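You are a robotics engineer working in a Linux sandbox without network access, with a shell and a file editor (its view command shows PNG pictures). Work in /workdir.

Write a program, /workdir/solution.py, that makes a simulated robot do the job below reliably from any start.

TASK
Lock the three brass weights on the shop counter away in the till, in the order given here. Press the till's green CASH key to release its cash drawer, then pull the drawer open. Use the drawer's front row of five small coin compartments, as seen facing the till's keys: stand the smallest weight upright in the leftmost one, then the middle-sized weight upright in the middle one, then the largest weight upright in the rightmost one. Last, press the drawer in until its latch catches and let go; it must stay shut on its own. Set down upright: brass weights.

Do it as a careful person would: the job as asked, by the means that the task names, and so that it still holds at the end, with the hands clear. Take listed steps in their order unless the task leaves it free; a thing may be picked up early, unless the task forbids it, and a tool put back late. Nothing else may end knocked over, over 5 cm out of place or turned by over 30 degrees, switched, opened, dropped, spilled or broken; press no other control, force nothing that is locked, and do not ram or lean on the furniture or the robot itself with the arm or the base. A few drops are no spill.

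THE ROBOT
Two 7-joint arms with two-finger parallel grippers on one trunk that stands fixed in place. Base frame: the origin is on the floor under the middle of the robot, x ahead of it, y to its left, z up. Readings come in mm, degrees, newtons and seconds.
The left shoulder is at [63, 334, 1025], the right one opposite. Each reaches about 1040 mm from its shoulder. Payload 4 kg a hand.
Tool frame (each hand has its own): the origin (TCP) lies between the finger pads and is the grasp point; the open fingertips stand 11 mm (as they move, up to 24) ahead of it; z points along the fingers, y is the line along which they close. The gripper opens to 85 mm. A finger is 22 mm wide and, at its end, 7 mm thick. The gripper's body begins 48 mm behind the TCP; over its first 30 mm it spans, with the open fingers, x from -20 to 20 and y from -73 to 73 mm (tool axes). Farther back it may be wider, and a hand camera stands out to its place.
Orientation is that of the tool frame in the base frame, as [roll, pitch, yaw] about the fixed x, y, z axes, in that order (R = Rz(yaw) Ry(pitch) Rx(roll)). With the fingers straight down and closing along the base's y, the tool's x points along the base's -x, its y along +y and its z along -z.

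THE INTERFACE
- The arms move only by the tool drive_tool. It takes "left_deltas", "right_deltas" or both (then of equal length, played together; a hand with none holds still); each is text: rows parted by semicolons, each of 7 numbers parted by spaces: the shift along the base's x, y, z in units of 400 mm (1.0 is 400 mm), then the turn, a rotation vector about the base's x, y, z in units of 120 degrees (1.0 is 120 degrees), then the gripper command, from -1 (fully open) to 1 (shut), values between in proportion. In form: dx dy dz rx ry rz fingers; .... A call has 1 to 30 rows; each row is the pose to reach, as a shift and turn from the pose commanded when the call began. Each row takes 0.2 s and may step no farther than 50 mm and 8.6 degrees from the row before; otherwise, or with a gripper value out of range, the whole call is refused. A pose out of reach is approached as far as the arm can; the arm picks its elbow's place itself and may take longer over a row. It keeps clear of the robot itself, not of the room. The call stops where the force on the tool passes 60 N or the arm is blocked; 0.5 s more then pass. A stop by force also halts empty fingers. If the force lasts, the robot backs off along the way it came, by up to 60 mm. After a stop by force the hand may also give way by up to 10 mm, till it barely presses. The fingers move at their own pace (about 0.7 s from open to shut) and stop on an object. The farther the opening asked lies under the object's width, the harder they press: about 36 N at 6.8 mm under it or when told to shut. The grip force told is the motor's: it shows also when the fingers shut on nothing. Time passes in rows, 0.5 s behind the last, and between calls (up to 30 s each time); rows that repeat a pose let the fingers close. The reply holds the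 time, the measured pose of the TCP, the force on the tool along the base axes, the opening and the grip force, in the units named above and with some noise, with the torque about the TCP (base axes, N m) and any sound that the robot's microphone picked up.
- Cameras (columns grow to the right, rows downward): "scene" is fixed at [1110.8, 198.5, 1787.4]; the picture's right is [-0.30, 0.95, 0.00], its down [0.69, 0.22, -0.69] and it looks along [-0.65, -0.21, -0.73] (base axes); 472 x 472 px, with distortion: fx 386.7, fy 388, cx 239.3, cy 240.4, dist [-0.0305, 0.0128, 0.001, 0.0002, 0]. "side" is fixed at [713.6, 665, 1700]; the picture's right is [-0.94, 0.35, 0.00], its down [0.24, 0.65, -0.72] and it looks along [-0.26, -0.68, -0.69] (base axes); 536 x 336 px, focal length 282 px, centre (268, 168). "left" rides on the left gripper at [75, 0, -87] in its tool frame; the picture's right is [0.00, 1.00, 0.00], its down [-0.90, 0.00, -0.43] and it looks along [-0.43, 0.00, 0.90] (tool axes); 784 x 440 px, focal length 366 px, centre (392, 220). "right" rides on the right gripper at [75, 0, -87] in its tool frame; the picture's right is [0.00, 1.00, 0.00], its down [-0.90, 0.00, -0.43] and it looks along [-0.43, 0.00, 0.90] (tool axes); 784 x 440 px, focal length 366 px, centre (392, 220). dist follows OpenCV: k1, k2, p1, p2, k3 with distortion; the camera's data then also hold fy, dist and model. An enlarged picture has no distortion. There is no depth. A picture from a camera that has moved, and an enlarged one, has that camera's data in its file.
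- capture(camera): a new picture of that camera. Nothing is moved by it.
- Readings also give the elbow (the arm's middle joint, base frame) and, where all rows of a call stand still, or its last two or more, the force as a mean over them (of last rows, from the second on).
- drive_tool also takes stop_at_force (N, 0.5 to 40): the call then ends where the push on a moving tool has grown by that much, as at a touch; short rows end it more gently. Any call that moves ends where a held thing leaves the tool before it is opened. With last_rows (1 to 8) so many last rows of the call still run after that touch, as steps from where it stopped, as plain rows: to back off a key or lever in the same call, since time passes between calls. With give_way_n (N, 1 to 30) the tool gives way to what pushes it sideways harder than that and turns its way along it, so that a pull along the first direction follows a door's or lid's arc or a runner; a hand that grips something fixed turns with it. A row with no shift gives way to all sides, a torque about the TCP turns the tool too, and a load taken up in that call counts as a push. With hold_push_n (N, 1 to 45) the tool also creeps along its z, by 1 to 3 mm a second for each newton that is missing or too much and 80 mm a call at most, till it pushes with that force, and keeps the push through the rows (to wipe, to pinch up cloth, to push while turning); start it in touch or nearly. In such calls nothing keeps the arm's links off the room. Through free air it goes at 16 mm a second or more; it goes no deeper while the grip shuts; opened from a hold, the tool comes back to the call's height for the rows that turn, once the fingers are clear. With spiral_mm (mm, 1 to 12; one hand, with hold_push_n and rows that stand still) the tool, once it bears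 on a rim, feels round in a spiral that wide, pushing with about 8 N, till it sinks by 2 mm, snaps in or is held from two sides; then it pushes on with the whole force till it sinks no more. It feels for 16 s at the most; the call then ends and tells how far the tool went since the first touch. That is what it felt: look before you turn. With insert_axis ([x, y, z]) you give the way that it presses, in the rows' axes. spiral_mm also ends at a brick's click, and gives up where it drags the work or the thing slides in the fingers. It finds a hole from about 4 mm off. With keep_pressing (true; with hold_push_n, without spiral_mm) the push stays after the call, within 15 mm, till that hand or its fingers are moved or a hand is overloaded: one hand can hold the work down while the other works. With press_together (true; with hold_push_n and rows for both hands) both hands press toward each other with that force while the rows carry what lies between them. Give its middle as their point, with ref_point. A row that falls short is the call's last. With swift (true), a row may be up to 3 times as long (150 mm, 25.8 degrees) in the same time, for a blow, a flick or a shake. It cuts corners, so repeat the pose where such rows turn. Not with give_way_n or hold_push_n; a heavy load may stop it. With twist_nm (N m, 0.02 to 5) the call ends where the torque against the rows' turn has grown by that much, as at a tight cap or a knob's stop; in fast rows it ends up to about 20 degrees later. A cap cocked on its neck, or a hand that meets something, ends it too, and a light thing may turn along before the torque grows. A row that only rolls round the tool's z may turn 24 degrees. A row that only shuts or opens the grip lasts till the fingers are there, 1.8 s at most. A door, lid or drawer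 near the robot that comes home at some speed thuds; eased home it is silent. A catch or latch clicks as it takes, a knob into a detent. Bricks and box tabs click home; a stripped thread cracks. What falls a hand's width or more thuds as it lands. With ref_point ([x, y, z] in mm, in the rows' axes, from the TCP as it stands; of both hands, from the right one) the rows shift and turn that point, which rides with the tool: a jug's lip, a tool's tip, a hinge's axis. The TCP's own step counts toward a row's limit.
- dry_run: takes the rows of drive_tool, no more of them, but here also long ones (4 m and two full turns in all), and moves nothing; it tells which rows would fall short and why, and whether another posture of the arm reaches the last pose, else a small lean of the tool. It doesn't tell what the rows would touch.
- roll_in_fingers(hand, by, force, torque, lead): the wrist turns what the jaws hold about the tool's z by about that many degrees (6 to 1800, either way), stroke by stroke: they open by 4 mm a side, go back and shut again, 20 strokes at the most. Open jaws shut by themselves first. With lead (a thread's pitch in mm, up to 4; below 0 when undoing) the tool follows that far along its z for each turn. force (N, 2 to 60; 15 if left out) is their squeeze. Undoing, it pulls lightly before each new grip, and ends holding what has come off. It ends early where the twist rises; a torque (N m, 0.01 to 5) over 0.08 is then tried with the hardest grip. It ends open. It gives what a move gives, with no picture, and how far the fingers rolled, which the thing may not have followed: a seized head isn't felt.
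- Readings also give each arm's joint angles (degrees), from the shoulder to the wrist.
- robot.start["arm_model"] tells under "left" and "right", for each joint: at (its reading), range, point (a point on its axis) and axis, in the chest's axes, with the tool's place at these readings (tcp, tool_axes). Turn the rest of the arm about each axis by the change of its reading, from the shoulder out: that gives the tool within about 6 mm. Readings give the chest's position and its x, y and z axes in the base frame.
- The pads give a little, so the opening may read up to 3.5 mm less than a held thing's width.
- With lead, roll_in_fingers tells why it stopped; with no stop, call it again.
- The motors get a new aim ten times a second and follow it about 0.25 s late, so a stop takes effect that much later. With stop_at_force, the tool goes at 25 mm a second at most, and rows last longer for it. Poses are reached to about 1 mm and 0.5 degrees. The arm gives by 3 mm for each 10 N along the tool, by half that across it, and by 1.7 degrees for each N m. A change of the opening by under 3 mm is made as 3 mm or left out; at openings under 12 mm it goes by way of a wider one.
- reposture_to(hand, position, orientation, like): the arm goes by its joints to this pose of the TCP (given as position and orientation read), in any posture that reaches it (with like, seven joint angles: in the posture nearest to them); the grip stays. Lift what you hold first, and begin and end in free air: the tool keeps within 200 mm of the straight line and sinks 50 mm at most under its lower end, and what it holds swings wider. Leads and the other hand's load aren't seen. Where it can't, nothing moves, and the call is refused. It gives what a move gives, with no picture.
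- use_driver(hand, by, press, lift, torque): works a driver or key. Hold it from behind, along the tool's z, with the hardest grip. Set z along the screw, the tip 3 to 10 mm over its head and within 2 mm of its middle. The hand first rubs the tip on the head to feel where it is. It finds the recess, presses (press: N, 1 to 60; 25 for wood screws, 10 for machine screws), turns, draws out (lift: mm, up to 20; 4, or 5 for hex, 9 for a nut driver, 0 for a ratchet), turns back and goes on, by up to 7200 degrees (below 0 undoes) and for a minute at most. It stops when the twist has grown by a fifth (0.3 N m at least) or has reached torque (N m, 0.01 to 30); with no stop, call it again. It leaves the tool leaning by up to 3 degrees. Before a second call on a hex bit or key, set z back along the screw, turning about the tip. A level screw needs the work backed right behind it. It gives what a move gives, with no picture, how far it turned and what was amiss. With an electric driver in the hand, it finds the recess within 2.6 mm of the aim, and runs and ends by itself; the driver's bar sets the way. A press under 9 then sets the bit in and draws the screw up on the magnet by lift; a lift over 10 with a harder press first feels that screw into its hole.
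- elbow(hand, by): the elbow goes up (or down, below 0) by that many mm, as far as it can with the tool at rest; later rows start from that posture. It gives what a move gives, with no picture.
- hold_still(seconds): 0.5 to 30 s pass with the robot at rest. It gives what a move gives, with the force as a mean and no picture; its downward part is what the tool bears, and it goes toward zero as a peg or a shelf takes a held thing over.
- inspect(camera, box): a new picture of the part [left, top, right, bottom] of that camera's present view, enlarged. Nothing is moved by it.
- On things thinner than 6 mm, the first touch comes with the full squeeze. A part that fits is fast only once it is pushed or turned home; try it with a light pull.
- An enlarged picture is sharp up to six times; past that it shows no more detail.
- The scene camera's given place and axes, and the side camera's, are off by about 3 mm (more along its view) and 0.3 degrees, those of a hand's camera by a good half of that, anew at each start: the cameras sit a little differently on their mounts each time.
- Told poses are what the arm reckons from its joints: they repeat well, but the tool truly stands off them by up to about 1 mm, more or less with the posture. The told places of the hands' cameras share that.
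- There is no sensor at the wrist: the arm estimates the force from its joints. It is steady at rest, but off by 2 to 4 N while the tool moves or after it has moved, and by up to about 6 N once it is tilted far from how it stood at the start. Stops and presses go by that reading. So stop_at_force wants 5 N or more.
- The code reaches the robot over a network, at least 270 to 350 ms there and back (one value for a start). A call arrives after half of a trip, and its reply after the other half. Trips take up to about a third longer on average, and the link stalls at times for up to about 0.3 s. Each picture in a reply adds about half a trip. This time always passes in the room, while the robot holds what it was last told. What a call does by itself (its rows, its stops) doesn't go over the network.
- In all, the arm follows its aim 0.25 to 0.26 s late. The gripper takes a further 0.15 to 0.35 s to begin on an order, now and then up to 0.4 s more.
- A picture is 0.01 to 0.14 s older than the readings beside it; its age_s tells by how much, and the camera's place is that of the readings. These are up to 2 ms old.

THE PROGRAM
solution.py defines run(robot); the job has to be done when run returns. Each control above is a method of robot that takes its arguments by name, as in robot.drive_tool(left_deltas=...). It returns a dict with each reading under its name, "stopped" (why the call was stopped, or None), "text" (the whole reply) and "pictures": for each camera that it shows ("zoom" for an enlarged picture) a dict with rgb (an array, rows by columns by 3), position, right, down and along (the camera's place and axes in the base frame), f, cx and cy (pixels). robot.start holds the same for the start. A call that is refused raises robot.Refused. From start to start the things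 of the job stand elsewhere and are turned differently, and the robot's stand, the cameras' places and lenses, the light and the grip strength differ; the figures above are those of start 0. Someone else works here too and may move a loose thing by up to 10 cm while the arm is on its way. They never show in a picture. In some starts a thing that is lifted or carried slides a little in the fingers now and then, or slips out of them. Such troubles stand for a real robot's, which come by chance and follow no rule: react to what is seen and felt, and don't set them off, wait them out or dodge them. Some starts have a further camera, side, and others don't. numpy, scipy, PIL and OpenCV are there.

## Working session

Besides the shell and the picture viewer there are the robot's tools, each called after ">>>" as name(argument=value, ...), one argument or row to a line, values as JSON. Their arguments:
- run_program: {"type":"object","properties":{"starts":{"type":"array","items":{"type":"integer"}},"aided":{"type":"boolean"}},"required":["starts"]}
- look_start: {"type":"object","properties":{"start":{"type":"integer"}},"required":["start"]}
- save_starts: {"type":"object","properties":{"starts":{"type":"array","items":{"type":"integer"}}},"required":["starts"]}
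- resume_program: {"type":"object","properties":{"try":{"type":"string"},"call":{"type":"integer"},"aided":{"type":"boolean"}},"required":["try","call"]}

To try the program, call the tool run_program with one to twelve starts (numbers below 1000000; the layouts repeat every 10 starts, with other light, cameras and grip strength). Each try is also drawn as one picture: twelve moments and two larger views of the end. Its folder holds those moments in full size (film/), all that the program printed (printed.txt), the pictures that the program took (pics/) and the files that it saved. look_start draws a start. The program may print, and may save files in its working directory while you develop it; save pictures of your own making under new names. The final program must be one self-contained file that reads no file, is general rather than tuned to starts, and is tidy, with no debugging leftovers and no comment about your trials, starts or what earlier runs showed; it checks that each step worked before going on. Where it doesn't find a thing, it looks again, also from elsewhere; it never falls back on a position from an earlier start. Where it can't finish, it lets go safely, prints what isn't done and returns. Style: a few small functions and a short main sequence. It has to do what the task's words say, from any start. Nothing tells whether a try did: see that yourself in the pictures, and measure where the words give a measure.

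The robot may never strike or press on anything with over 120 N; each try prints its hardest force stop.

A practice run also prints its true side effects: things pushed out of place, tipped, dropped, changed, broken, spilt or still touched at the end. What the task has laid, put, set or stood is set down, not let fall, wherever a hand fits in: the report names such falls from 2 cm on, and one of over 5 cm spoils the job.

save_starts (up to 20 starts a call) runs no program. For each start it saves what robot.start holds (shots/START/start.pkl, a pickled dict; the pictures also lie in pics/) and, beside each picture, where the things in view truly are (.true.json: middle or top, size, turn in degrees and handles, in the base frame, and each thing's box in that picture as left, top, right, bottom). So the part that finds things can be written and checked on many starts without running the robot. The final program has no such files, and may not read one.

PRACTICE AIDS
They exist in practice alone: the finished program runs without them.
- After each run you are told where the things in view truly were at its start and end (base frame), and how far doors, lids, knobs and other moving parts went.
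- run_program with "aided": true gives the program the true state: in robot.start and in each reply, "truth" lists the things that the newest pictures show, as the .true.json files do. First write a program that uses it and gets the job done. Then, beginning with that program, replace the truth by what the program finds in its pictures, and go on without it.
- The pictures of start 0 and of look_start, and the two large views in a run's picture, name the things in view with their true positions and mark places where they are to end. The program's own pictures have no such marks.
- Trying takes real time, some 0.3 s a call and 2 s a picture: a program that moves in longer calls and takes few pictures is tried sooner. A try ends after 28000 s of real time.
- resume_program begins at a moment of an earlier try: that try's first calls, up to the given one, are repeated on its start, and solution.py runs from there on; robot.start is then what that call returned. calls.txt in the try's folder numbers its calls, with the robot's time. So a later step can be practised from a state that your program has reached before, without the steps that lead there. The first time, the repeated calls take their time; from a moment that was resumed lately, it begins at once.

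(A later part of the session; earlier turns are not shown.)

```bash
cd /workdir; cat src/looking.py src/drawer.py src/main.py src/resume.py src/r52.py build.sh final.py
```

```text
# ---------------------------------------------------------------- looking about

def search_pictures(rig):
    """Pictures that may show the till: first those at hand, then from other places."""
    yield rig.robot.start["pictures"].values()
    for arm in rig.arms:
        rig.park(arm)
    fixed = [name for name in rig.robot.start["pictures"] if name not in ("left", "right")]
    yield [rig.robot.capture(camera=name)["pictures"][name] for name in fixed]
    for bearing in (-20, 20, -50, 50):
        poses = [rig.arms[0].viewpoint(turn("z", bearing) @ [720, 0, 1050], aim(bearing, tilt, 0), 480) for tilt in (25, 35, 45)]
        try:
            arm, _ = rig.begin([0, 1, 2], [[pose[0]] for pose in poses], [[pose[1]] for pose in poses])
        except OutOfReach:
            continue
        yield [arm.picture()]


def view_keypad(rig, arm, earlier):
    """Look at the keypad from a pose unlike the earlier ones: (camera axes, the till's pose as it seems)."""
    till, options = rig.till, []
    for heading, tilt, roll, distance in itertools.product((-60, -30, 0, 30, 60), (0, 17, 32, 45), range(0, 360, 45), (240, 330)):
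        axes = till.aim(heading, tilt, roll)
        position, tool = arm.viewpoint(till.world(KEYPAD_MIDDLE), axes, distance)
        if (tilt or not heading) and till.local(position)[2] > FREE_AIR + 30:
            alike = sum(np.trace(axes.T @ other) + 1 for other, _ in earlier)
            options.append((8 * alike + abs(tilt - 17) / 5 + abs(heading) / 30 + distance / 20, tool, [position]))
    rig.begin_path(options, [arm])
    view = View(arm.picture())
    match, pose = spot_till(view)
    if match < KEYPAD_MATCH:
        raise Unfinished("the keypad is not to be seen")
    return view.axes, fit_keypad(view, pose, keypad_pattern(1.3))[1]


def measure_till(rig):
    """Find the till's place, and how the hand cameras sit on their mounts, from close views of the keypad."""
    rows, values, headings = [], [], []
    for number, arm in enumerate(rig.arms):
        sights = []
        try:
            for _ in range(3):
                sights.append(view_keypad(rig, arm, sights))
        except Unfinished:
            pass
        for axes, pose in sights:
            rows.append(np.c_[np.eye(3), -axes * (number == 0), -axes * (number == 1)])
            values.append(pose[:3] + turn("z", pose[3]) @ KEYPAD_MIDDLE)
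            headings.append(pose[3])
            log('keypad', arm.hand, values[-1], pose)
    if not rows:
        return False
    mounts_are_small = 0.3 * np.eye(9)[3:]
    solution = np.linalg.lstsq(np.concatenate(rows + [mounts_are_small]), np.concatenate(values + [np.zeros(6)]))[0]
    middle, rig.arms[0].mount, rig.arms[1].mount = solution.reshape(3, 3)
    rig.till = Till(middle - turn("z", np.median(headings)) @ KEYPAD_MIDDLE, np.median(headings))
    log('till', rig.till.origin, rig.till.heading, solution[3:], np.concatenate(rows) @ solution - np.concatenate(values))
    return True


def find_till(rig):
    for pictures in search_pictures(rig):
        match, pose = max((spot_till(View(picture)) for picture in pictures), key=lambda found: found[0])
        if match > KEYPAD_MATCH:
            rig.till = Till(pose[:3], pose[3])
            if measure_till(rig):
                rig.ground = Ground(rig.till)
                return
    raise Unfinished("the till was not found")


def look(rig, spot, variety=0.0):
    """Take two pictures of a spot and renew what is known of the things about it. Gives where else brass shows."""
    till, ground, options = rig.till, rig.ground, []
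    ground.update(rig.weights)
    leans = [(0, 0)] + list(itertools.product(range(-180, 180, 45), (12, 25, 38)))
    for (heading, tilt), roll, distance, side in itertools.product(leans, range(-180, 180, 45), (270, 330), (-1, 1)):
        position, tool = rig.arms[0].viewpoint(spot, till.aim(heading, tilt, roll - heading), distance, above=13)
        half = till.world([24, 38 * side, 0]) - till.origin
        cost = tilt / 2.5 + distance / 30 + 6 * abs(np.sin(np.radians(roll))) + variety * np.random.random()
        options.append((cost, tool, [position - half, position + half]))
    tools, places = (np.array(part) for part in list(zip(*options))[1:])
    free = np.all([ground.room(places[:, k] - 25 * UP, tools, 85, 24) >= 10 for k in (0, 1)], axis=0)
    arm, poses = rig.begin_path(list(itertools.compress(options, free)))
    arm.set_gap(85)
    views = []
    for pose in poses:
        arm.approach(*pose)
        views.append(hand_view(arm))
    map_things(views, ground)
    find_weights(views, rig.weights, ground)
    for weight in rig.weights:
        if weight.seen:
            ground.forget(weight.points(), 8)
    log_look(rig, spot)
    return glimpses(views, ground)


def search_spots(rig, weight):
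    """Where a weight should be, then places farther and farther from there."""
    till, ground = rig.till, rig.ground
    spots = [till.world([x, y, 15]) for x in (135, 240) for y in (320, 540, 760)]
    if weight.middle is None:
        return sorted(spots, key=lambda spot: ground.known[ground.cells(spot)]) + [till.world([135, y, 15]) for y in (-320, -540)]
    spots += [till.world([x, y, 40]) for x in (SLOT_X - till.out, -30) for y in (90, -90)]
    spots += [till.world(spot) for spot in ([120, 60, 130], [350, 320, 15], [350, 540, 15])]
    return [weight.middle] + sorted(spots, key=lambda spot: np.linalg.norm(spot - weight.middle))


def search(rig, weight, variety):
    """Look till the weight is seen, following up each glimpse of brass. Tells whether it was found."""
    spots, glimpsed, visited = search_spots(rig, weight), [], []

    def visits(spot):
        return sum(np.linalg.norm(spot - other) < 30 for other in visited)

    def unexplained(spot):
        return not any(other.seen and np.linalg.norm(spot - other.middle) < other.size + 15 for other in rig.weights)

    weight.seen = False
    while spots and not weight.seen:
        leads = [spot for spot in glimpsed if visits(spot) < 3 and unexplained(spot) and len(visited) < 25]
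        spot = min(leads, key=lambda spot: np.linalg.norm(spot - visited[0]) + 100 * visits(spot)) if leads else spots.pop(0)
        with contextlib.suppress(OutOfReach):
            glimpsed += look(rig, spot, variety + weight.tries + 25 * (visits(spot) > 0))
        visited.append(spot)
    return weight.seen


def find_weight(rig, weight, variety=0.0):
    """Search for a weight; failing that, again from other sides and with the back of the drawer drawn out into view."""
    if not search(rig, weight, variety):
        slide_drawer(rig, DRAWER_FAR_OUT)
        if not search(rig, weight, 25):
            raise Unfinished(f"the {weight.name} weight was not found")


# ---------------------------------------------------------------- the key and the drawer

def press_key(rig, force):
    """Press the CASH key with shut fingers. Tells whether the latch clicked."""
    till, options = rig.till, []
    stroke = till.aim(0, KEY_SLOPE, 0)[:, 2]
    for roll, ahead, aside in itertools.product((0, 90, 180, 270), (0, 10, 20), (-20, -10, 0, 10, 20)):
        tool = till.aim(0, KEY_SLOPE + ahead, 0) @ turn("x", aside) @ turn("z", roll)
        touch = till.world(on_keypad(-3.0, -3.0)) - tip_length(0) * tool[:, 2]
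        options.append((np.hypot(ahead, aside) / 2, tool, [touch - 90 * tool[:, 2], touch - 16 * stroke, touch + 10 * stroke]))
    arm, (above, near, deep) = rig.begin_path(options)
    arm.set_gap(0)
    arm.move(*near)
    arm.approach(*deep, step=3, stop_at_force=force)
    clicked = arm.heard_click()
    arm.move(*above)
    return clicked


def pull_lip(rig):
    """Pinch the pull from the side and draw the drawer out a little. Tells whether it came."""
    till, options = rig.till, []
    pull = till.world([-70, 0, 0]) - till.origin
    for heading, pitch, along in itertools.product((-55, -45, -30, -15, 0, 15, 30, 45, 55), (8, 15), (-45, 0, 45)):
        tool = till.aim(heading, 90 - pitch, 90 if heading < 0 else -90)
        reach = tip_length(30) * np.cos(np.radians(heading)) + 11 * abs(np.sin(np.radians(heading)))
        grip = till.world([20 - reach - till.out, along, PULL_GRIP_Z + (pitch - 10) * 0.3])
        back = -45 * np.r_[tool[:2, 2], 0]
        path = [grip + 1.5 * back + (FREE_AIR - 60) * UP, grip + back, grip, grip + pull + back, grip + pull + back + 170 * UP]
        options.append((abs(heading) / 15 + pitch / 4, tool, path))
    arm, (_, near, grip, _, _) = rig.begin_path(options)
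    arm.set_gap(55)
    arm.move(*near)
    arm.approach(*grip, step=6, stop_at_force=8)
    arm.set_gap(0)
    start = arm.position
    if 20 < arm.gap < 36:
        arm.shift(pull, step=6, stop_at_force=16)
    travel = till.local(start)[0] - till.local(arm.position)[0]
    till.out += travel if travel > 10 else 0
    arm.set_gap(55)
    arm.shift(near[0] - grip[0])
    arm.shift(170 * UP)
    return till.out > 50


def slide_drawer(rig, stop=None):
    """Pinch the drawer's front panel from above and draw it to its stop, or to a new one. Tells whether it is there."""
    till, options, before = rig.till, [], rig.till.out
    till.stop = stop or till.stop
    inside = [weight for weight in rig.weights if weight.middle is not None and till.in_drawer(weight.middle)]
    for roll, tilt, along in itertools.product((0, 180), (-15, 0, 15), (-125, -62, 0, 62, 125)):
        tool = till.aim(-90, tilt, roll)
        here, there = (till.world([PANEL_X - out, along, PANEL_TOP - 11]) - tip_length(10) * tool[:, 2] for out in (till.out, till.stop))
        in_the_way = sum(np.linalg.norm((weight.middle - here)[:2]) < 75 for weight in inside)
        options.append((abs(tilt) / 3 + abs(along) / 50 + 20 * in_the_way, tool, [here + 30 * UP, here, there, there + 130 * UP]))
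    arm, (near, here, there, _) = rig.begin_path(options)
    opening = 60 if till.out > 120 else 32
    arm.set_gap(opening)
    arm.move(*near)
    if not arm.approach(*here, step=5, stop_at_force=8):
        arm.set_gap(0)
    pinched = 7 < arm.gap < 20
    if pinched:
        arm.shift(there[0] - here[0], step=5 if inside else 14)
        till.out = PANEL_X - till.local(arm.position)[0]
    log('out', till.out, pinched)
    arm.set_gap(32)
    arm.shift(60 * UP)
    for weight in inside:
        weight.middle, weight.seen = weight.middle + (before - till.out) * directions(till.heading, 90), False
    return pinched and abs(till.out - till.stop) < 15


def open_drawer(rig):
    for force in (9, 13, 17):
        clicked = press_key(rig, force)
        log('click', clicked)
        if (clicked or force > 10) and pull_lip(rig):
            break
    else:
        raise Unfinished("the drawer did not come free")
    if not any(slide_drawer(rig) for _ in range(3)):
        raise Unfinished("the drawer did not come out")


def shut_drawer(rig):
    """Ease the drawer in with shut fingers till its latch catches."""
    till, options = rig.till, []
    if till.stop > DRAWER_OUT:
        slide_drawer(rig, DRAWER_OUT)
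    for tilt, roll, along in itertools.product((0, 10, 20, 30), (0, 180), (-40, 0, 40)):
        tool = till.aim(0, tilt, roll)
        reach = tip_length(0) * tool[:, 2] + 11 * till.aim(0, tilt, 0)[:, 0]
        places = [till.world([-out, along, 54]) - reach for out in (till.out + 25, 30, -12, 50)]
        options.append((abs(tilt - 20) / 5 + abs(along) / 40, tool, places + [places[-1] + 170 * UP]))
    arm, (near, nearly, beyond, back, _) = rig.begin_path(options)
    arm.set_gap(0)
    arm.move(near[0] + 100 * UP, near[1])
    arm.move(*near)
    arm.approach(*nearly, step=12)
    clicked = arm.heard_click()
    for force in (20, 30, 40):
        arm.approach(*beyond, step=4, stop_at_force=force)
        clicked |= arm.heard_click()
        till.out = till.local(beyond[0])[0] - till.local(arm.position)[0] - 12
        log('home', till.out, clicked)
        if clicked and till.out < 9:
            break
        arm.move(*nearly)
    arm.move(*back)
    if not (clicked and till.out < 9):
        raise Unfinished("the drawer's latch was not heard to catch")


# ---------------------------------------------------------------- the job

def survey(rig):
    """Find the weights, and see the counter behind them, over which they will be carried."""
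    for weight in rig.weights:
        if not weight.seen:
            find_weight(rig, weight)
    for y in np.arange(300, max(rig.till.local(weight.middle)[1] for weight in rig.weights), 60):
        spot = rig.till.world([215, y, 15])
        if not rig.ground.known[rig.ground.cells(spot)]:
            with contextlib.suppress(OutOfReach):
                look(rig, spot)


def withdraw(rig):
    """Put down what is still held, and take the hands away from the counter."""
    for arm in rig.arms:
        with contextlib.suppress(rig.robot.Refused):
            if arm.is_gripping() and arm.shift(-250 * UP, step=5, stop_at_force=8):
                arm.set_gap(arm.gap + RELEASE)
            rig.rise(arm)


def run(robot):
    rig = Rig(robot)
    steps = [("find the till", find_till),
             ("open the drawer", open_drawer),
             ("find the weights", survey),
             ("stand the smallest weight in the leftmost compartment", lambda rig: stow_weights(rig, 1)),
             ("stand the middle-sized weight in the middle compartment", lambda rig: stow_weights(rig, 2)),
             ("stand the largest weight in the rightmost compartment", lambda rig: stow_weights(rig, 3)),
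             ("press the drawer shut", shut_drawer)]
    try:
        while steps:
            steps[0][1](rig)
            del steps[0]
    except (Unfinished, robot.Refused) as trouble:
        print(f"Stopped, since {trouble}. Not done: {'; '.join(name for name, _ in steps)}.")
    withdraw(rig)

# dev only: go on from the middle of an earlier try, with the drawer open
def run(robot):
    robot.start["pictures"] = {c: robot.capture(camera=c)["pictures"][c] for c in ("left", "right", "scene")}
    rig = Rig(robot)
    for arm in rig.arms:
        arm.grip = 1 - 2 * arm.gap / 85
    find_till(rig)
    rig.till.out = 220.0
    for w, home in zip(rig.weights, HOMES):
        w.home = rig.till.world(home)
        w.middle, w.axis, w.set_down = rig.till.slot(w.slot), UP, True
    for w in rig.weights[DONE:]:
        w.set_down, w.middle = False, w.home
    look(rig, rig.weights[0].home); look(rig, rig.weights[2].home); look(rig, rig.weights[0].home + [95, 100, 0])
    rig.weights[DONE].middle = rig.till.world(NEAR)
    try:
        stow_weights(rig, 3)
        shut_drawer(rig)
    except Unfinished as e:
        print('stopped', e)
    withdraw(rig)
HOMES, DONE, NEAR = [[124, 253, 14], [104, 543, 17], [104, 453, 24]], 2, [-20, 100, 30]
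MOST_TRIES = 12
#!/bin/bash
# dev build: ./build.sh [drop.py]
cd /workdir/src && cat head.py dev.py geometry.py ground.py arms.py see_till.py see_weights.py looking.py drawer.py carry.py main.py tail.py $@ > ../solution.py
"""Writes the clean single file."""
import re, sys
parts = "head geometry ground arms see_till see_weights looking drawer carry main".split()
texts = []
for p in parts:
    lines = [l for l in open(f'/workdir/src/{p}.py').read().split('\n') if not re.match(r'\s*log(_\w+)?\(', l)]
    texts.append('\n'.join(lines).strip('\n'))
out = '\n\n\n'.join(texts) + '\n'
compile(out, 'solution.py', 'exec')
assert not re.search(r'\blog_|(?<![.\w])log\(|TRUTH|truth|dbg', out)
open(sys.argv[1] if len(sys.argv) > 1 else '/workdir/solution.py', 'w').write(out)
print(len(out.split('\n')), 'lines')
```

```bash
cd /workdir; cat > src/r33.py <<'E'
HOMES, DONE, NEAR = [[124, 370, 14], [104, 660, 17], [104, 570, 24]], 2, [-122, -58, 30]
MOST_TRIES = 14
E
./build.sh resume.py r33.py; ls runs | tail -30; sed -n 155,165p runs/015_start33/calls.txt | cut -c1-160
```

```text
015_start36
015_start37
015_start38
015_start39
016_start30
017_start30
018_start0
019_start33
019_start40
019_start41
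019_start42
019_start43
019_start44
019_start45
019_start46
019_start47
019_start48
019_start49
020_start50
020_start51
020_start52
020_start53
020_start54
020_start55
020_start56
020_start57
020_start58
020_start59
021_start52
022_start52
155 435.4 s drive_tool
156 436.7 s drive_tool
157 443.8 s drive_tool
158 446.7 s drive_tool
159 448.3 s drive_tool
160 449.6 s drive_tool
161 451.0 s drive_tool
162 454.2 s drive_tool
163 459.2 s reposture_to
164 463.9 s reposture_to
165 465.6 s drive_tool
```

>>> resume_program(
  try="015_start33",
  call=161,
  aided=true,
)

```text
start 33: the program ran to its end; ended at 1145 s after 261 calls; force stops 0; side effects: none; picture: runs/023_start33/film.png
truly, at the start (base frame, mm): till cash key middle [667.0, -339.0, 1034.0], slid to -0.0 (shut 0.0, open 2.0); till cash drawer middle [715.0, -220.0, 916.0], slid to 0.0 (shut 0.0, open 300.0); small brass weight middle [670.0, 150.0, 897.0], turned 90.0 degrees; left till coin slot top [632.0, -95.0, 903.0], turned -90.0 degrees; middle brass weight middle [650.0, 440.0, 902.0], turned 90.0 degrees; third till coin slot top [632.0, -220.0, 903.0], turned -90.0 degrees; large brass weight middle [650.0, 350.0, 910.0], turned 90.0 degrees
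truly, at the end (base frame, mm): till cash key middle [667.0, -339.0, 1034.0], slid to -0.0 (shut 0.0, open 2.0); till cash drawer middle [715.0, -220.0, 916.0], slid to -0.0 (shut 0.0, open 300.0); small brass weight middle [635.0, -96.0, 920.0], turned 6.0 degrees; middle brass weight middle [632.0, -221.0, 925.0], turned 45.0 degrees; large brass weight middle [632.0, -345.0, 933.0], turned -171.0 degrees; till one key middle [690.0, -195.0, 1041.0], slid to -0.0 (shut 0.0, open 2.0); till five key middle [713.0, -219.0, 1048.0], slid to -0.0 (shut 0.0, open 2.0); till void key middle [736.0, -339.0, 1056.0], slid to -0.0 (shut 0.0, open 2.0)
truly, parts that move: till cash key slides from 0 (shut) to 2 (open) mm: -0 at the start, -0 to 1.5 on the way, -0 at the end; till cash drawer slides from 0 (shut) to 300 (open) mm: 0 at the start, 0 to 220.2 on the way, -0 at the end; till five key slides from 0 (shut) to 2 (open) mm: -0 at the start, -0 to -0 on the way, -0 at the end; till one key slides from 0 (shut) to 2 (open) mm: -0 at the start, -0 to -0 on the way, -0 at the end; till void key slides from 0 (shut) to 2 (open) mm: -0 at the start, -0 to -0 on the way, -0 at the end; shop counter fourth drawer slides from 0 (shut) to 340 (open) mm: 0 at the start, 0 to 0 on the way, 0 at the end; next customer button slides from 0 (shut) to 4 (open) mm: -0 at the start, -0 to -0 on the way, -0 at the end; shop counter third drawer slides from 0 (shut) to 340 (open) mm: 0 at the start, 0 to 0 on the way, 0 at the end
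```

```bash
cd /workdir; python brief.py 023 | grep -v "no plan there is no room" | uniq -c | cut -c1-220 | head -120; cat src/see_till.py
```

```text
      1 == runs/023_start33
      1   TILLERR [ 0.2 -0.4 -0.5]
      3   look 
      1   look s
      1   look sm
      1   look sml large[-121, -58, 44] lean 90/90 err [1.2, 0.5, 0.6]
      1   PLAN large w 24 g 28 [-153, -59, 60] 0 -> [-67, -39, 60] 0
      1    ! right 10 [ 399.2 -281.4 1029.8] gap 14.8 0.0 F [-1.5 ['stopped in row 6 (right hand): the held thing left the tool; the commanded pose is now the measured one']
      1   look sml large[-134, -54, 44] lean 90/90 err [0.6, -0.9, 0.6]
      1   look sml large[-134, -54, 44] lean 90/90 err [0.6, -0.6, 0.6]
      1   DRAG large [-130.7  -54.2   64.4] [ 4.  -6.9  0. ]
      1   look sml large[-130, -60, 44] lean 90/90 err [0.8, -0.7, 0.6]
      1   look sml large[-129, -60, 44] lean 90/90 err [1.1, -0.0, 0.6]
      1   PLAN large w 24 g 28 [-162, -60, 60] 0 -> [-67, -39, 60] 0
      1   landed [ 0.6  0.2 38.1] True
      1    ! right 2 [ 479.9 -259.2 1002.4] gap 14.4 0.0 F [-2.2, ['stopped in row 2 (right hand): the held thing left the tool; the commanded pose is now the measured one']
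      1   landed [95.1 20.9 63.3] False
      1   look sm
      1   look sml
      1   PLAN large w 42 g 66 [-33, -38, 74] 0 -> [-134, -125, 74] 0
      1    ! right 11 [ 476.5 -285.6 1011.1] gap 33.6 0.1 F [-1.0 ['stopped in row 6 (right hand): the held thing left the tool; the commanded pose is now the measured one']
      1   look sm
      1   look sml
      1   PLAN large w 42 g 66 [-38, -40, 74] 0 -> [-134, -125, 74] 0
      1   there [ 0.  -0.5] 0.6635137725965196
      1   look s
      1   look sml
      1   printed: 

# ---------------------------------------------------------------- finding the till

class View:
    """A picture with its camera."""

    def __init__(self, picture, mount=(0, 0, 0)):
        """The mount is how far the camera truly sits from its given place, in its own axes."""
        self.rgb = np.asarray(picture["rgb"], np.float32)
        self.brightness = np.log(self.rgb[..., 1] + 15)
        self.axes = np.c_[picture["right"], picture["down"], picture["along"]]
        self.position = picture["position"] + self.axes @ mount
        self.focus = np.array([picture["f"], picture.get("fy", picture["f"])])
        self.centre = np.array([picture["cx"], picture["cy"]]) - 0.5
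        self.barrel = picture.get("dist", [0])[0]

    def project(self, points):
        local = (points - self.position) @ self.axes
        flat = local[..., :2] / np.maximum(local[..., 2:], 1)
        spread = np.minimum((flat ** 2).sum(-1, keepdims=True), 2)
        return self.centre + self.focus * flat * (1 + self.barrel * spread)

    def hit(self, pixels, height):
        """Where the rays through these pixels pass a height."""
        flat = (np.asarray(pixels) - self.centre) / self.focus
        flat = flat / (1 + self.barrel * (flat ** 2).sum(-1, keepdims=True))
        rays = flat @ self.axes[:, :2].T + self.axes[:, 2]
        return self.position + rays * (height - self.position[2]) / np.minimum(rays[..., 2:], -1e-3)

    def sample(self, image, points):
        """The image's values at these points of the room; nan outside the picture."""
        pixels = np.moveaxis(self.project(points), -1, 0)[::-1]
        return ndimage.map_coordinates(image, pixels, order=1, cval=np.nan)


def on_keypad(up, left, above=0.0):
    """Till coordinates of places on the slope of the key tops, measured from the CASH key."""
    return CASH_KEY + np.stack(np.broadcast_arrays(up, left, above), -1) @ turn("y", -KEY_SLOPE).T


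def keypad_pattern(step):
    """Points on and around the keypad, and a pattern that is bright on the cream keys."""
    up, left = np.mgrid[-24:96.1:step, -24:168.1:step].reshape(2, -1)
    row, column = np.round(up / KEY_PITCH), np.round(left / KEY_PITCH)
    off_middle = np.maximum(np.abs(up - row * KEY_PITCH), np.abs(left - column * KEY_PITCH))
    is_key = np.isin(row, range(4)) & np.isin(column, (0, 1, 2, 4, 5, 6))
    keep = ~((column == 0) & np.isin(row, (0, 3))) & ~(is_key & (off_middle < 5))
    pattern = (is_key * np.clip((10.5 - off_middle) / 2 + 0.5, 0, 1))[keep]
    trend = np.c_[np.ones(len(up)), up, left, up * left, up ** 2, left ** 2][keep]
    trend = np.linalg.qr(trend)[0]
    pattern -= trend @ (trend.T @ pattern)
    return on_keypad(up, left, -2.2)[keep], pattern / np.linalg.norm(pattern), trend


def keypad_match(view, poses, pattern):
    """Correlation of the picture with the keypad, for till poses given as (x, y, z, heading)."""
    points, pattern, trend = pattern
    rotations = Rotation.from_euler("z", poses[:, 3:], degrees=True).as_matrix()
    values = view.sample(view.brightness, points @ rotations.mT + poses[:, None, :3])
    values = np.nan_to_num(values, nan=np.median(view.brightness[::9, ::9]))
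    values -= values @ trend @ trend.T
    return values @ pattern / (np.linalg.norm(values, axis=1) + 1e-6)


def climb(score, start, steps, rounds=7):
    """Raise a score that takes many candidates at once, by ever finer steps: (score, values)."""
    best, random = np.array(start, float), np.random.default_rng(0)
    for scale in 0.5 ** np.arange(rounds):
        for _ in range(12):
            ways = np.r_[np.eye(len(best)), np.linalg.qr(random.normal(size=(len(best), len(best))))[0]]
            candidates = best + np.r_[0 * ways[:1], ways, -ways] * steps * scale
            scores = score(candidates)
            best = candidates[scores.argmax()]
            if scores.argmax() == 0:
                break
    return scores.max(), best


def spot_till(view):
    """Search for the keypad beside each green glow that may be the till's display: (match, pose)."""
    red, green, blue = np.moveaxis(view.rgb, 2, 0)
    glow = ndimage.gaussian_filter(np.maximum(0, green - np.maximum(red, blue) - 12), 2)
    labels, count = ndimage.label(ndimage.binary_dilation(glow > 8, iterations=3))
    sums = ndimage.sum(glow, labels, range(1, count + 1))
    display = on_keypad(116.0, 59.5, -6.0)
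    coarse, fine, found = keypad_pattern(6), keypad_pattern(3), [(0.0, None)]
    for label in np.argsort(-sums)[:4] + 1:
        pixel = ndimage.center_of_mass(glow, labels, label)[::-1]
        seeds = np.array([np.r_[view.hit(pixel, height) - turn("z", heading) @ display, heading]
                          for height in range(900, 1250, 20) for heading in range(-120, 121, 4)])
        scores = keypad_match(view, seeds, coarse)
        for seed in seeds[np.argsort(-scores)[:4]]:
            found.append(fit_keypad(view, seed, fine))
    return max(found, key=lambda entry: entry[0])


def fit_keypad(view, pose, pattern):
    """Refine a till pose, moving the keypad's middle across and along the line of sight."""
    start = pose[:3] + turn("z", pose[3]) @ KEYPAD_MIDDLE
    sight = (start - view.position) / 200

    def poses(changes):
        rotations = Rotation.from_euler("z", changes[:, 3:] + pose[3], degrees=True)
        places = start + changes[:, :3] * [1, 1, 0] + np.outer(changes[:, 2], sight)
        return np.c_[places - rotations.apply(KEYPAD_MIDDLE), changes[:, 3] + pose[3]]

    match, change = climb(lambda changes: keypad_match(view, poses(changes), pattern), np.zeros(4), [4, 4, 4, 2])
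    return match, poses(change[None])[0]
```

```bash
cd /workdir; cat src/see_weights.py
```

```text
# ---------------------------------------------------------------- finding the weights

def finger_mask(view, arm):
    """Where the hand's own fingers hide the room."""
    tool = hand_points(arm.gap, tip_length(arm.gap))
    mask = np.zeros(view.rgb.shape[:2], np.uint8)
    for side, (near, far) in itertools.product((-1, 1), ((-24, 40), (-47, -15))):
        part = tool[(side * tool[:, 1] > 0) & (tool[:, 2] > near) & (tool[:, 2] < far)]
        part = np.r_[part, part * [1, 0, 1] + [0, side * arm.gap / 2, 0]]
        cv2.fillConvexPoly(mask, cv2.convexHull(view.project(arm.position + part @ arm.rotation.T).astype(np.int32)), 1)
    return widen(mask, 7) > 0


def brass_evidence(view):
    """For each pixel from -1 (not brass) to 1 (brass); 0 where the picture can't tell."""
    smooth = cv2.GaussianBlur(view.rgb, (0, 0), 0.9)
    red, green, blue = np.moveaxis(np.log(smooth + 6), 2, 0)
    yellow = green - blue - 1.1 * np.maximum(red - green, 0.1) - 4 * np.maximum(green - red, 0)
    evidence = np.clip((yellow - 0.26) / 0.1, -1, 1)
    evidence = np.minimum(evidence, np.clip((smooth[..., 0] / widen(smooth[..., 0], 8) - 0.3) / 0.15, 0, 1))
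    evidence[smooth[..., 0] > 248] = -0.2
    evidence[smooth[..., 0] < 18] = -0.6
    solid = ndimage.binary_opening(evidence > 0.5)
    glint = cv2.morphologyEx(green, cv2.MORPH_TOPHAT, np.ones((9, 9))) > 0.15
    solid |= glint & ndimage.binary_dilation(solid, iterations=4)
    evidence[ndimage.binary_fill_holes(solid)] = 1
    evidence[view.hidden] = 0
    return evidence


def edge_field(view):
    """For each pixel a complex number: how clear an edge it lies on, at twice the angle of that edge."""
    smooth = np.log(cv2.GaussianBlur(view.rgb, (0, 0), 0.8) + 30)
    down, right = np.gradient(smooth, axis=(0, 1))
    strength = (down ** 2 + right ** 2).sum(2)
    field = ((down - 1j * right) ** 2).sum(2) / (0.6 * strength + 0.4 * widen(strength, 2) + 0.002)
    return ndimage.gaussian_filter(field * ~view.hidden, 0.8)


def hand_view(arm):
    view = View(arm.picture(), arm.mount)
    view.hidden = finger_mask(view, arm)
    view.evidence, view.edges = brass_evidence(view), edge_field(view)
    return view


@functools.cache
def contours():
    """A weight's rims and flanks: points, steps along them, and which are visible from each degree off its axis."""
    points, steps = [], []
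    for low, high, radius in WEIGHT_SHAPE:
        for side, height in itertools.product((-1, 1), np.arange(low + 0.04, high, 0.08)):
            points.append([0, side * radius, height])
            steps.append([0, 0, 0.08])
        for height, angle in itertools.product((low, high) if radius > 0.2 else (), np.arange(0, 2 * np.pi, 0.08 / radius)):
            points.append([radius * np.cos(angle), radius * np.sin(angle), height])
            steps.append([-0.08 * np.sin(angle), 0.08 * np.cos(angle), 0])
    march = np.array(points)[:, None] + directions(0, np.arange(181))[:, None, None] * np.arange(0.02, 1.5, 0.03)[:, None]
    hidden = np.any([(march[..., 2] > low) & (march[..., 2] < high) & (np.hypot(march[..., 0], march[..., 1]) < radius - 0.001)
                     for low, high, radius in WEIGHT_SHAPE], axis=(0, 3))
    return np.array(points) - WEIGHT_MIDDLE * UP, np.array(steps), ~hidden


def frames_facing(point, middles, axes):
    """For many poses of a weight, its axes as rows, with x on the side toward a point."""
    sides = np.cross(axes, point - middles) + 1e-6
    sides /= np.linalg.norm(sides, axis=1, keepdims=True)
    return np.stack([np.cross(sides, axes), sides, axes], 1)


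def edge_support(view, middles, axes, size):
    """For many poses of a weight: how much of its contours, in diameters, the picture shows as edges."""
    points, steps, visible = contours()
    frames, sights = size * frames_facing(view.position, middles, axes), view.position - middles
    distances = np.linalg.norm(sights, axis=1, keepdims=True)
    places = middles[:, None] + points @ frames
    along = (view.project(places + steps @ frames) - view.project(places)) @ [1, 1j] + 1e-9
    support = np.nan_to_num((view.sample(view.edges, places) * np.conj(along) / along).real)
    shown = visible[np.degrees(np.arccos(np.clip((axes * sights / distances).sum(1), -1, 1))).round().astype(int)]
    return ((support - 0.15) * shown * np.abs(along) * distances / view.focus[0] / size).sum(1)


class Patch:
    """The rays that some views send near a spot, with what they saw."""

    def __init__(self, views, spot, radius, ground):
        parts = [self.rays(view, spot, radius, ground) for view in views]
        self.origin, self.ray, self.free, evidence = (np.concatenate(part).astype(np.float32) for part in zip(*parts))
        self.views, self.spot, self.ground = views, spot, ground
        self.brass, self.other = np.maximum(evidence, 0), np.maximum(-evidence, 0)
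        self.floor = ground.till.origin[2] + (SLOT_FLOOR if ground.till.in_drawer(spot) else 0)

    @staticmethod
    def rays(view, spot, radius, ground):
        """Origins (from the spot), directions, lengths up to the till or the counter, and evidence."""
        disc = np.mgrid[-1:1:50j, -1:1:50j].reshape(2, -1).T
        distance = np.linalg.norm(spot - view.position)
        targets = spot + radius * disc[np.hypot(*disc.T) <= 1] @ frame_along((spot - view.position) / distance)[:, :2].T
        rays = (targets - view.position) / np.linalg.norm(targets - view.position, axis=1, keepdims=True)
        depths = distance + np.arange(-90, 60, 2.0)
        blocked = ground.height(view.position + rays[:, None] * depths[:, None], ground.fixed) < 0
        free = np.where(blocked.any(1), depths[blocked.argmax(1)] + 3, np.inf)
        return np.tile(view.position - spot, (len(rays), 1)), rays, free, np.nan_to_num(view.sample(view.evidence, targets))

    def outline(self, middles, axes, size, swell=0.0):
        """For many poses of a weight: which rays meet it, and which of them it mirrors upward, into the light."""
        offset, axes = (middles - self.spot).astype(np.float32), axes.astype(np.float32)
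        slope = axes @ self.ray.T + 1e-6
        level = axes @ self.origin.T - (offset * axes).sum(1, keepdims=True)
        flat = np.maximum(1 - slope ** 2, 1e-6)
        lead = (self.origin * self.ray).sum(1) - offset @ self.ray.T - level * slope
        far = (self.origin ** 2).sum(1) - 2 * offset @ self.origin.T + (offset ** 2).sum(1, keepdims=True) - level ** 2
        nearest, miss, met, lit = -lead / flat, far - lead ** 2 / flat, False, False
        for low, high, radius in WEIGHT_SHAPE:
            half = np.sqrt(np.maximum((radius * size + swell) ** 2 - miss, 0) / flat)
            ends = (low - WEIGHT_MIDDLE) * size - swell, (high - WEIGHT_MIDDLE) * size + swell
            one, other = ((end - level) / slope for end in ends)
            entry = np.maximum(nearest - half, np.minimum(one, other))
            hit = entry < np.minimum(np.minimum(nearest + half, np.maximum(one, other)), self.free)
            radial_z = self.origin[:, 2] - offset[:, 2:] + entry * self.ray[:, 2] - (level + entry * slope) * axes[:, 2:]
            bounce = np.where(entry > nearest - half, -slope * axes[:, 2:], half * flat * radial_z / (radius * size) ** 2)
            met, lit = met | hit, lit | hit & (self.ray[:, 2] + 2 * bounce > 0.2)
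        return met, lit

    def score(self, middles, axes, size):
        """For many poses of a weight: how well they agree with the colours, the edges and the till's walls."""
        met, lit = self.outline(middles, axes, size)
        colours = (met @ (self.brass - 0.25 * self.other) - 0.75 * (lit @ self.other)) / (self.brass.sum() + 20)
        edges = np.mean([edge_support(view, middles, axes, size) for view in self.views], axis=0)
        core = middles[:, None] + (size - 11) * contours()[0][::3] @ frames_facing(self.views[0].position, middles, axes)
        return colours + 0.2 * edges - (self.ground.height(core, self.ground.widened_till) < 0).mean(1)

    def quality(self, middle, axis, size):
        """From 0 to 1: how well a weight so placed agrees with the brass seen there."""
        (met, lit), (near, _) = (self.outline(middle[None], axis[None], size, swell) for swell in (0, 0.25 * size))
        missing = 0.25 * met @ self.other + 0.75 * lit @ self.other + 0.1 * met @ (1 - self.brass - self.other)
        return float((met @ self.brass / (near @ self.brass + missing + 1))[0])


def directions(headings, leans):
    """Unit vectors that lean from the vertical toward the headings."""
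    headings, leans = np.broadcast_arrays(np.radians(headings), np.radians(leans))
    return np.stack([np.sin(leans) * np.cos(headings), np.sin(leans) * np.sin(headings), np.cos(leans)], -1)


def resting_height(axes, size):
    """How high the middle of a weight is above the floor that it touches."""
    rise, level = axes[..., 2], np.sqrt(np.maximum(0, 1 - axes[..., 2] ** 2))
    return size * np.max([radius * level - (end - WEIGHT_MIDDLE) * rise for *ends, radius in WEIGHT_SHAPE for end in ends], axis=0)


def fit_resting(patch, size, lean, headings):
    """Fit a weight that stands (lean 0) or lies (lean 90) on the floor: (score, middle, axis)."""
    height = patch.floor + resting_height(directions(0, lean), size)

    def poses(values):
        return np.c_[values[:, :2], np.full(len(values), height)], directions(values[:, 2], lean)

    sight = patch.origin.mean(0)
    centre, offsets = patch.spot + sight * (height - patch.spot[2]) / sight[2], (-4, 0, 4) if lean else range(-9, 10, 3)
    seeds = np.array([[centre[0] + x, centre[1] + y, heading] for x in offsets for y in offsets for heading in headings])
    fits = [climb(lambda values: patch.score(*poses(values), size), seed, [2, 2, 8], 4)
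            for seed in seeds[np.argsort(-patch.score(*poses(seeds), size))[:3]]]
    score, best = max(fits, key=lambda fit: fit[0])
    return score, *(part[0] for part in poses(best[None]))


def fit_freely(patch, size, axis):
    """Fit a weight that may lean on something: (score, middle, axis)."""
    def poses(values):
        axes = np.c_[values[:, 3:], np.ones(len(values))] @ frame_along(axis).T
        axes /= np.linalg.norm(axes, axis=1, keepdims=True)
        middles = patch.spot + values[:, :3]
        return np.c_[middles[:, :2], np.maximum(middles[:, 2], patch.floor + resting_height(axes, size))], axes

    score, best = climb(lambda values: patch.score(*poses(values), size), np.zeros(5), [3, 3, 8, 0.3, 0.3], 4)
    return score, *(part[0] for part in poses(best[None]))


def fit_weight(patch, sizes):
    """The size and pose that explain a patch best, plain standing and lying preferred: (score, middle, axis, size)."""
    best = max([(*fit_resting(patch, size, lean, headings), size) for size in sizes
                for lean, headings in ((0, [0]), (90, range(0, 360, 20)))], key=lambda fit: fit[0])
    if best[0] < 1.15 or best[2][2] < 0.5:
        axes = np.concatenate([directions(np.arange(0, 360, 30), lean) for lean in (30, 60, 90, 120, 150)] + [[UP, -UP]])
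        spots = np.tile(patch.spot, (len(axes), 1))
        free = max([(*fit_freely(patch, size, axis), size) for size in sizes
                    for axis in axes[np.argsort(-patch.score(spots, axes, size))[:6]]], key=lambda fit: fit[0])
        log_note(patch, best[0], free[0])
        best = free if free[0] > best[0] + 0.12 and free[2][2] < 0.96 else best
    return best


def brass_blobs(view):
    """The pixels of each brass thing in a view."""
    labels, _ = ndimage.label(ndimage.binary_opening(view.evidence > 0, iterations=2))
    return [np.argwhere(labels == label)[:, ::-1] for label in np.flatnonzero(np.bincount(labels.ravel())[1:] > 150) + 1]


def brass_spots(views, ground):
    """The places of the brass things that both views show, with their apparent widths."""
    first, second = views
    for pixels in brass_blobs(first):
        heights = ground.till.origin[2] + np.arange(10, 190, 3.0)
        some = pixels[::len(pixels) // 150]
        agreement = [np.nan_to_num(second.sample(second.evidence, first.hit(some, height))).mean() for height in heights]
        spot = first.hit(pixels.mean(0), heights[ndimage.gaussian_filter1d(agreement, 1).argmax()])
        width = 2 * np.sqrt(len(pixels) / np.pi) * ((spot - first.position) @ first.axes[:, 2]) / first.focus[0]
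        if max(agreement) > 0.3 and 14 < width < 85 and all(in_sight(view, spot) for view in views):
            yield spot, width


def in_sight(view, point):
    column, row = view.project(point).astype(int)
    return 35 < column < view.hidden.shape[1] - 35 and 35 < row < view.hidden.shape[0] - 35 \
        and not view.hidden[row - 10:row + 10, column - 10:column + 10].any()


def erase(views, weight):
    """Take a weight that is accounted for out of the evidence."""
    for view in views:
        cv2.fillConvexPoly(view.evidence, cv2.convexHull(view.project(weight.points()).astype(np.int32)), 0)


def find_weights(views, weights, ground):
    """Fit a weight to each brass thing in view; one that is no longer where it was counts as unseen."""
    expected = [weight for weight in weights if weight.seen and all(in_sight(view, weight.middle) for view in views)]
    for weight in expected:
        patch = Patch(views, weight.middle, 1.2 * weight.size, ground)
        weight.seen = patch.quality(weight.middle, weight.axis, weight.size) > 0.7
    by_size = {weight.size: weight for weight in weights if weight in expected or not (weight.seen and weight.set_down)}
    found = []
    for _ in range(2):
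        fits = []
        for spot, width in brass_spots(views, ground):
            patch = Patch(views, spot, max(1.15 * width, 30), ground)
            score, middle, axis, size = fit_weight(patch, by_size)
            fits.append((patch.quality(middle, axis, size), score, by_size[size], middle, axis))
            log('  fit', ground.till.local(spot), round(width), size, round(fits[-1][0], 2), round(score, 2), ground.till.local(middle), axis, getattr(patch, 'dbg', None))
        for quality, score, weight, middle, axis in sorted(fits, key=lambda fit: -fit[0]):
            taken = any(other is weight or np.linalg.norm(other.middle - middle) < 0.4 * (other.size + weight.size) for other in found)
            elsewhere = weight.seen and weight in expected and np.linalg.norm(weight.middle - middle) > 20
            if quality + 0.3 * score > 0.8 and not (taken or elsewhere):
                weight.middle, weight.axis, weight.seen = middle, axis, True
                weight.home = middle if weight.home is None else weight.home
                found.append(weight)
                erase(views, weight)


def glimpses(views, ground):
    """The rough places of the brass things that either view shows."""
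    heights = ground.till.origin[2] + np.arange(190, 10, -5.0)[:, None]
    rays = [view.hit(pixels.mean(0), heights) for view in views for pixels in brass_blobs(view)]
    return [place for ray in rays for place in ray[ground.height(ray, ground.fixed) < 20][:1]]


def blind_spots(view, ground):
    """Where a picture tells nothing about the things on the counter: at the fingers, the weights and the till."""
    pixels = np.mgrid[0:view.rgb.shape[0]:4, 0:view.rgb.shape[1]:4][::-1].transpose(1, 2, 0)
    till = np.any([ground.height(view.hit(pixels, ground.till.origin[2] + height), ground.widened_till) < 0
                   for height in (10, 50, 80, 100, 130, 160, 190)], axis=0)
    blind = view.hidden | ndimage.binary_opening(view.evidence > 0) | np.kron(till, np.ones((4, 4), bool))
    return widen(blind.astype(np.float32), 4)


def raised_points(views, masks, ground):
    """Points that stand above the counter, from their shift between two views."""
    first, second = views
    pixels = np.mgrid[0:first.rgb.shape[0]:2, 0:first.rgb.shape[1]:2][::-1].transpose(1, 2, 0).astype(float)
    images = [np.log(cv2.GaussianBlur(view.rgb, (0, 0), 1.2) + 25) for view in views]
    heights, costs = np.r_[-880, -150:-10:10, -6:100:3], []
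    for height in heights:
        places = second.project(first.hit(pixels, ground.till.origin[2] + height)).astype(np.float32)
        change = images[0][::2, ::2] - cv2.remap(images[1], places, None, cv2.INTER_LINEAR)
        blind = masks[0][::2, ::2] + cv2.remap(masks[1], places, None, cv2.INTER_LINEAR, borderValue=1)
        cost = (cv2.blur(change ** 2, (7, 7)) - 0.9 * cv2.blur(change, (7, 7)) ** 2).sum(2)
        costs.append(np.where(cv2.blur(blind, (7, 7)) > 0.01, np.inf, cost))
    costs = np.array(costs)
    level, best = costs[np.abs(heights) < 5].min(0), heights[costs.argmin(0)]
    raised = np.isfinite(level) & (best > 5) & (best < 96) & (level > 2.5 * costs.min(0) + np.median(level[np.isfinite(level)]))
    raised = ndimage.binary_opening(raised & (np.abs(best - ndimage.median_filter(best, 5)) <= 3), np.ones((3, 3)))
    return first.hit(pixels[raised], ground.till.origin[2] + best[raised, None])


def map_things(views, ground):
    """Add the things that stand on the part of the counter which both views show."""
    masks = [blind_spots(view, ground) for view in views]
    one, other = (raised_points(views[::way], masks[::way], ground) for way in (1, -1))
    if len(one) and len(other):
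        agreed = (spatial.KDTree(other).query(one)[0] < 3) & (ground.till.local(one)[:, 0] > COUNTER[0][0] + 14)
        heights = ground.stamp(one[agreed], 5)
        ground.things = np.where(ground.fixed == 0, np.maximum(heights, ground.things), ground.VOID)
    shown = np.all([view.sample(widen(view.hidden.astype(np.float32), 12), ground.places(5) + height * UP) == 0
                    for view in views for height in (0, UNSEEN_HEIGHT)], axis=0)
    ground.known |= np.kron(shown, np.ones((5, 5), bool))
```

```bash
cd /workdir; ./build.sh; python -c "import ast;ast.parse(open('solution.py').read())"; mkdir -p old/src_v3; cp src/*.py old/src_v3/
```

```text
(no output)
```

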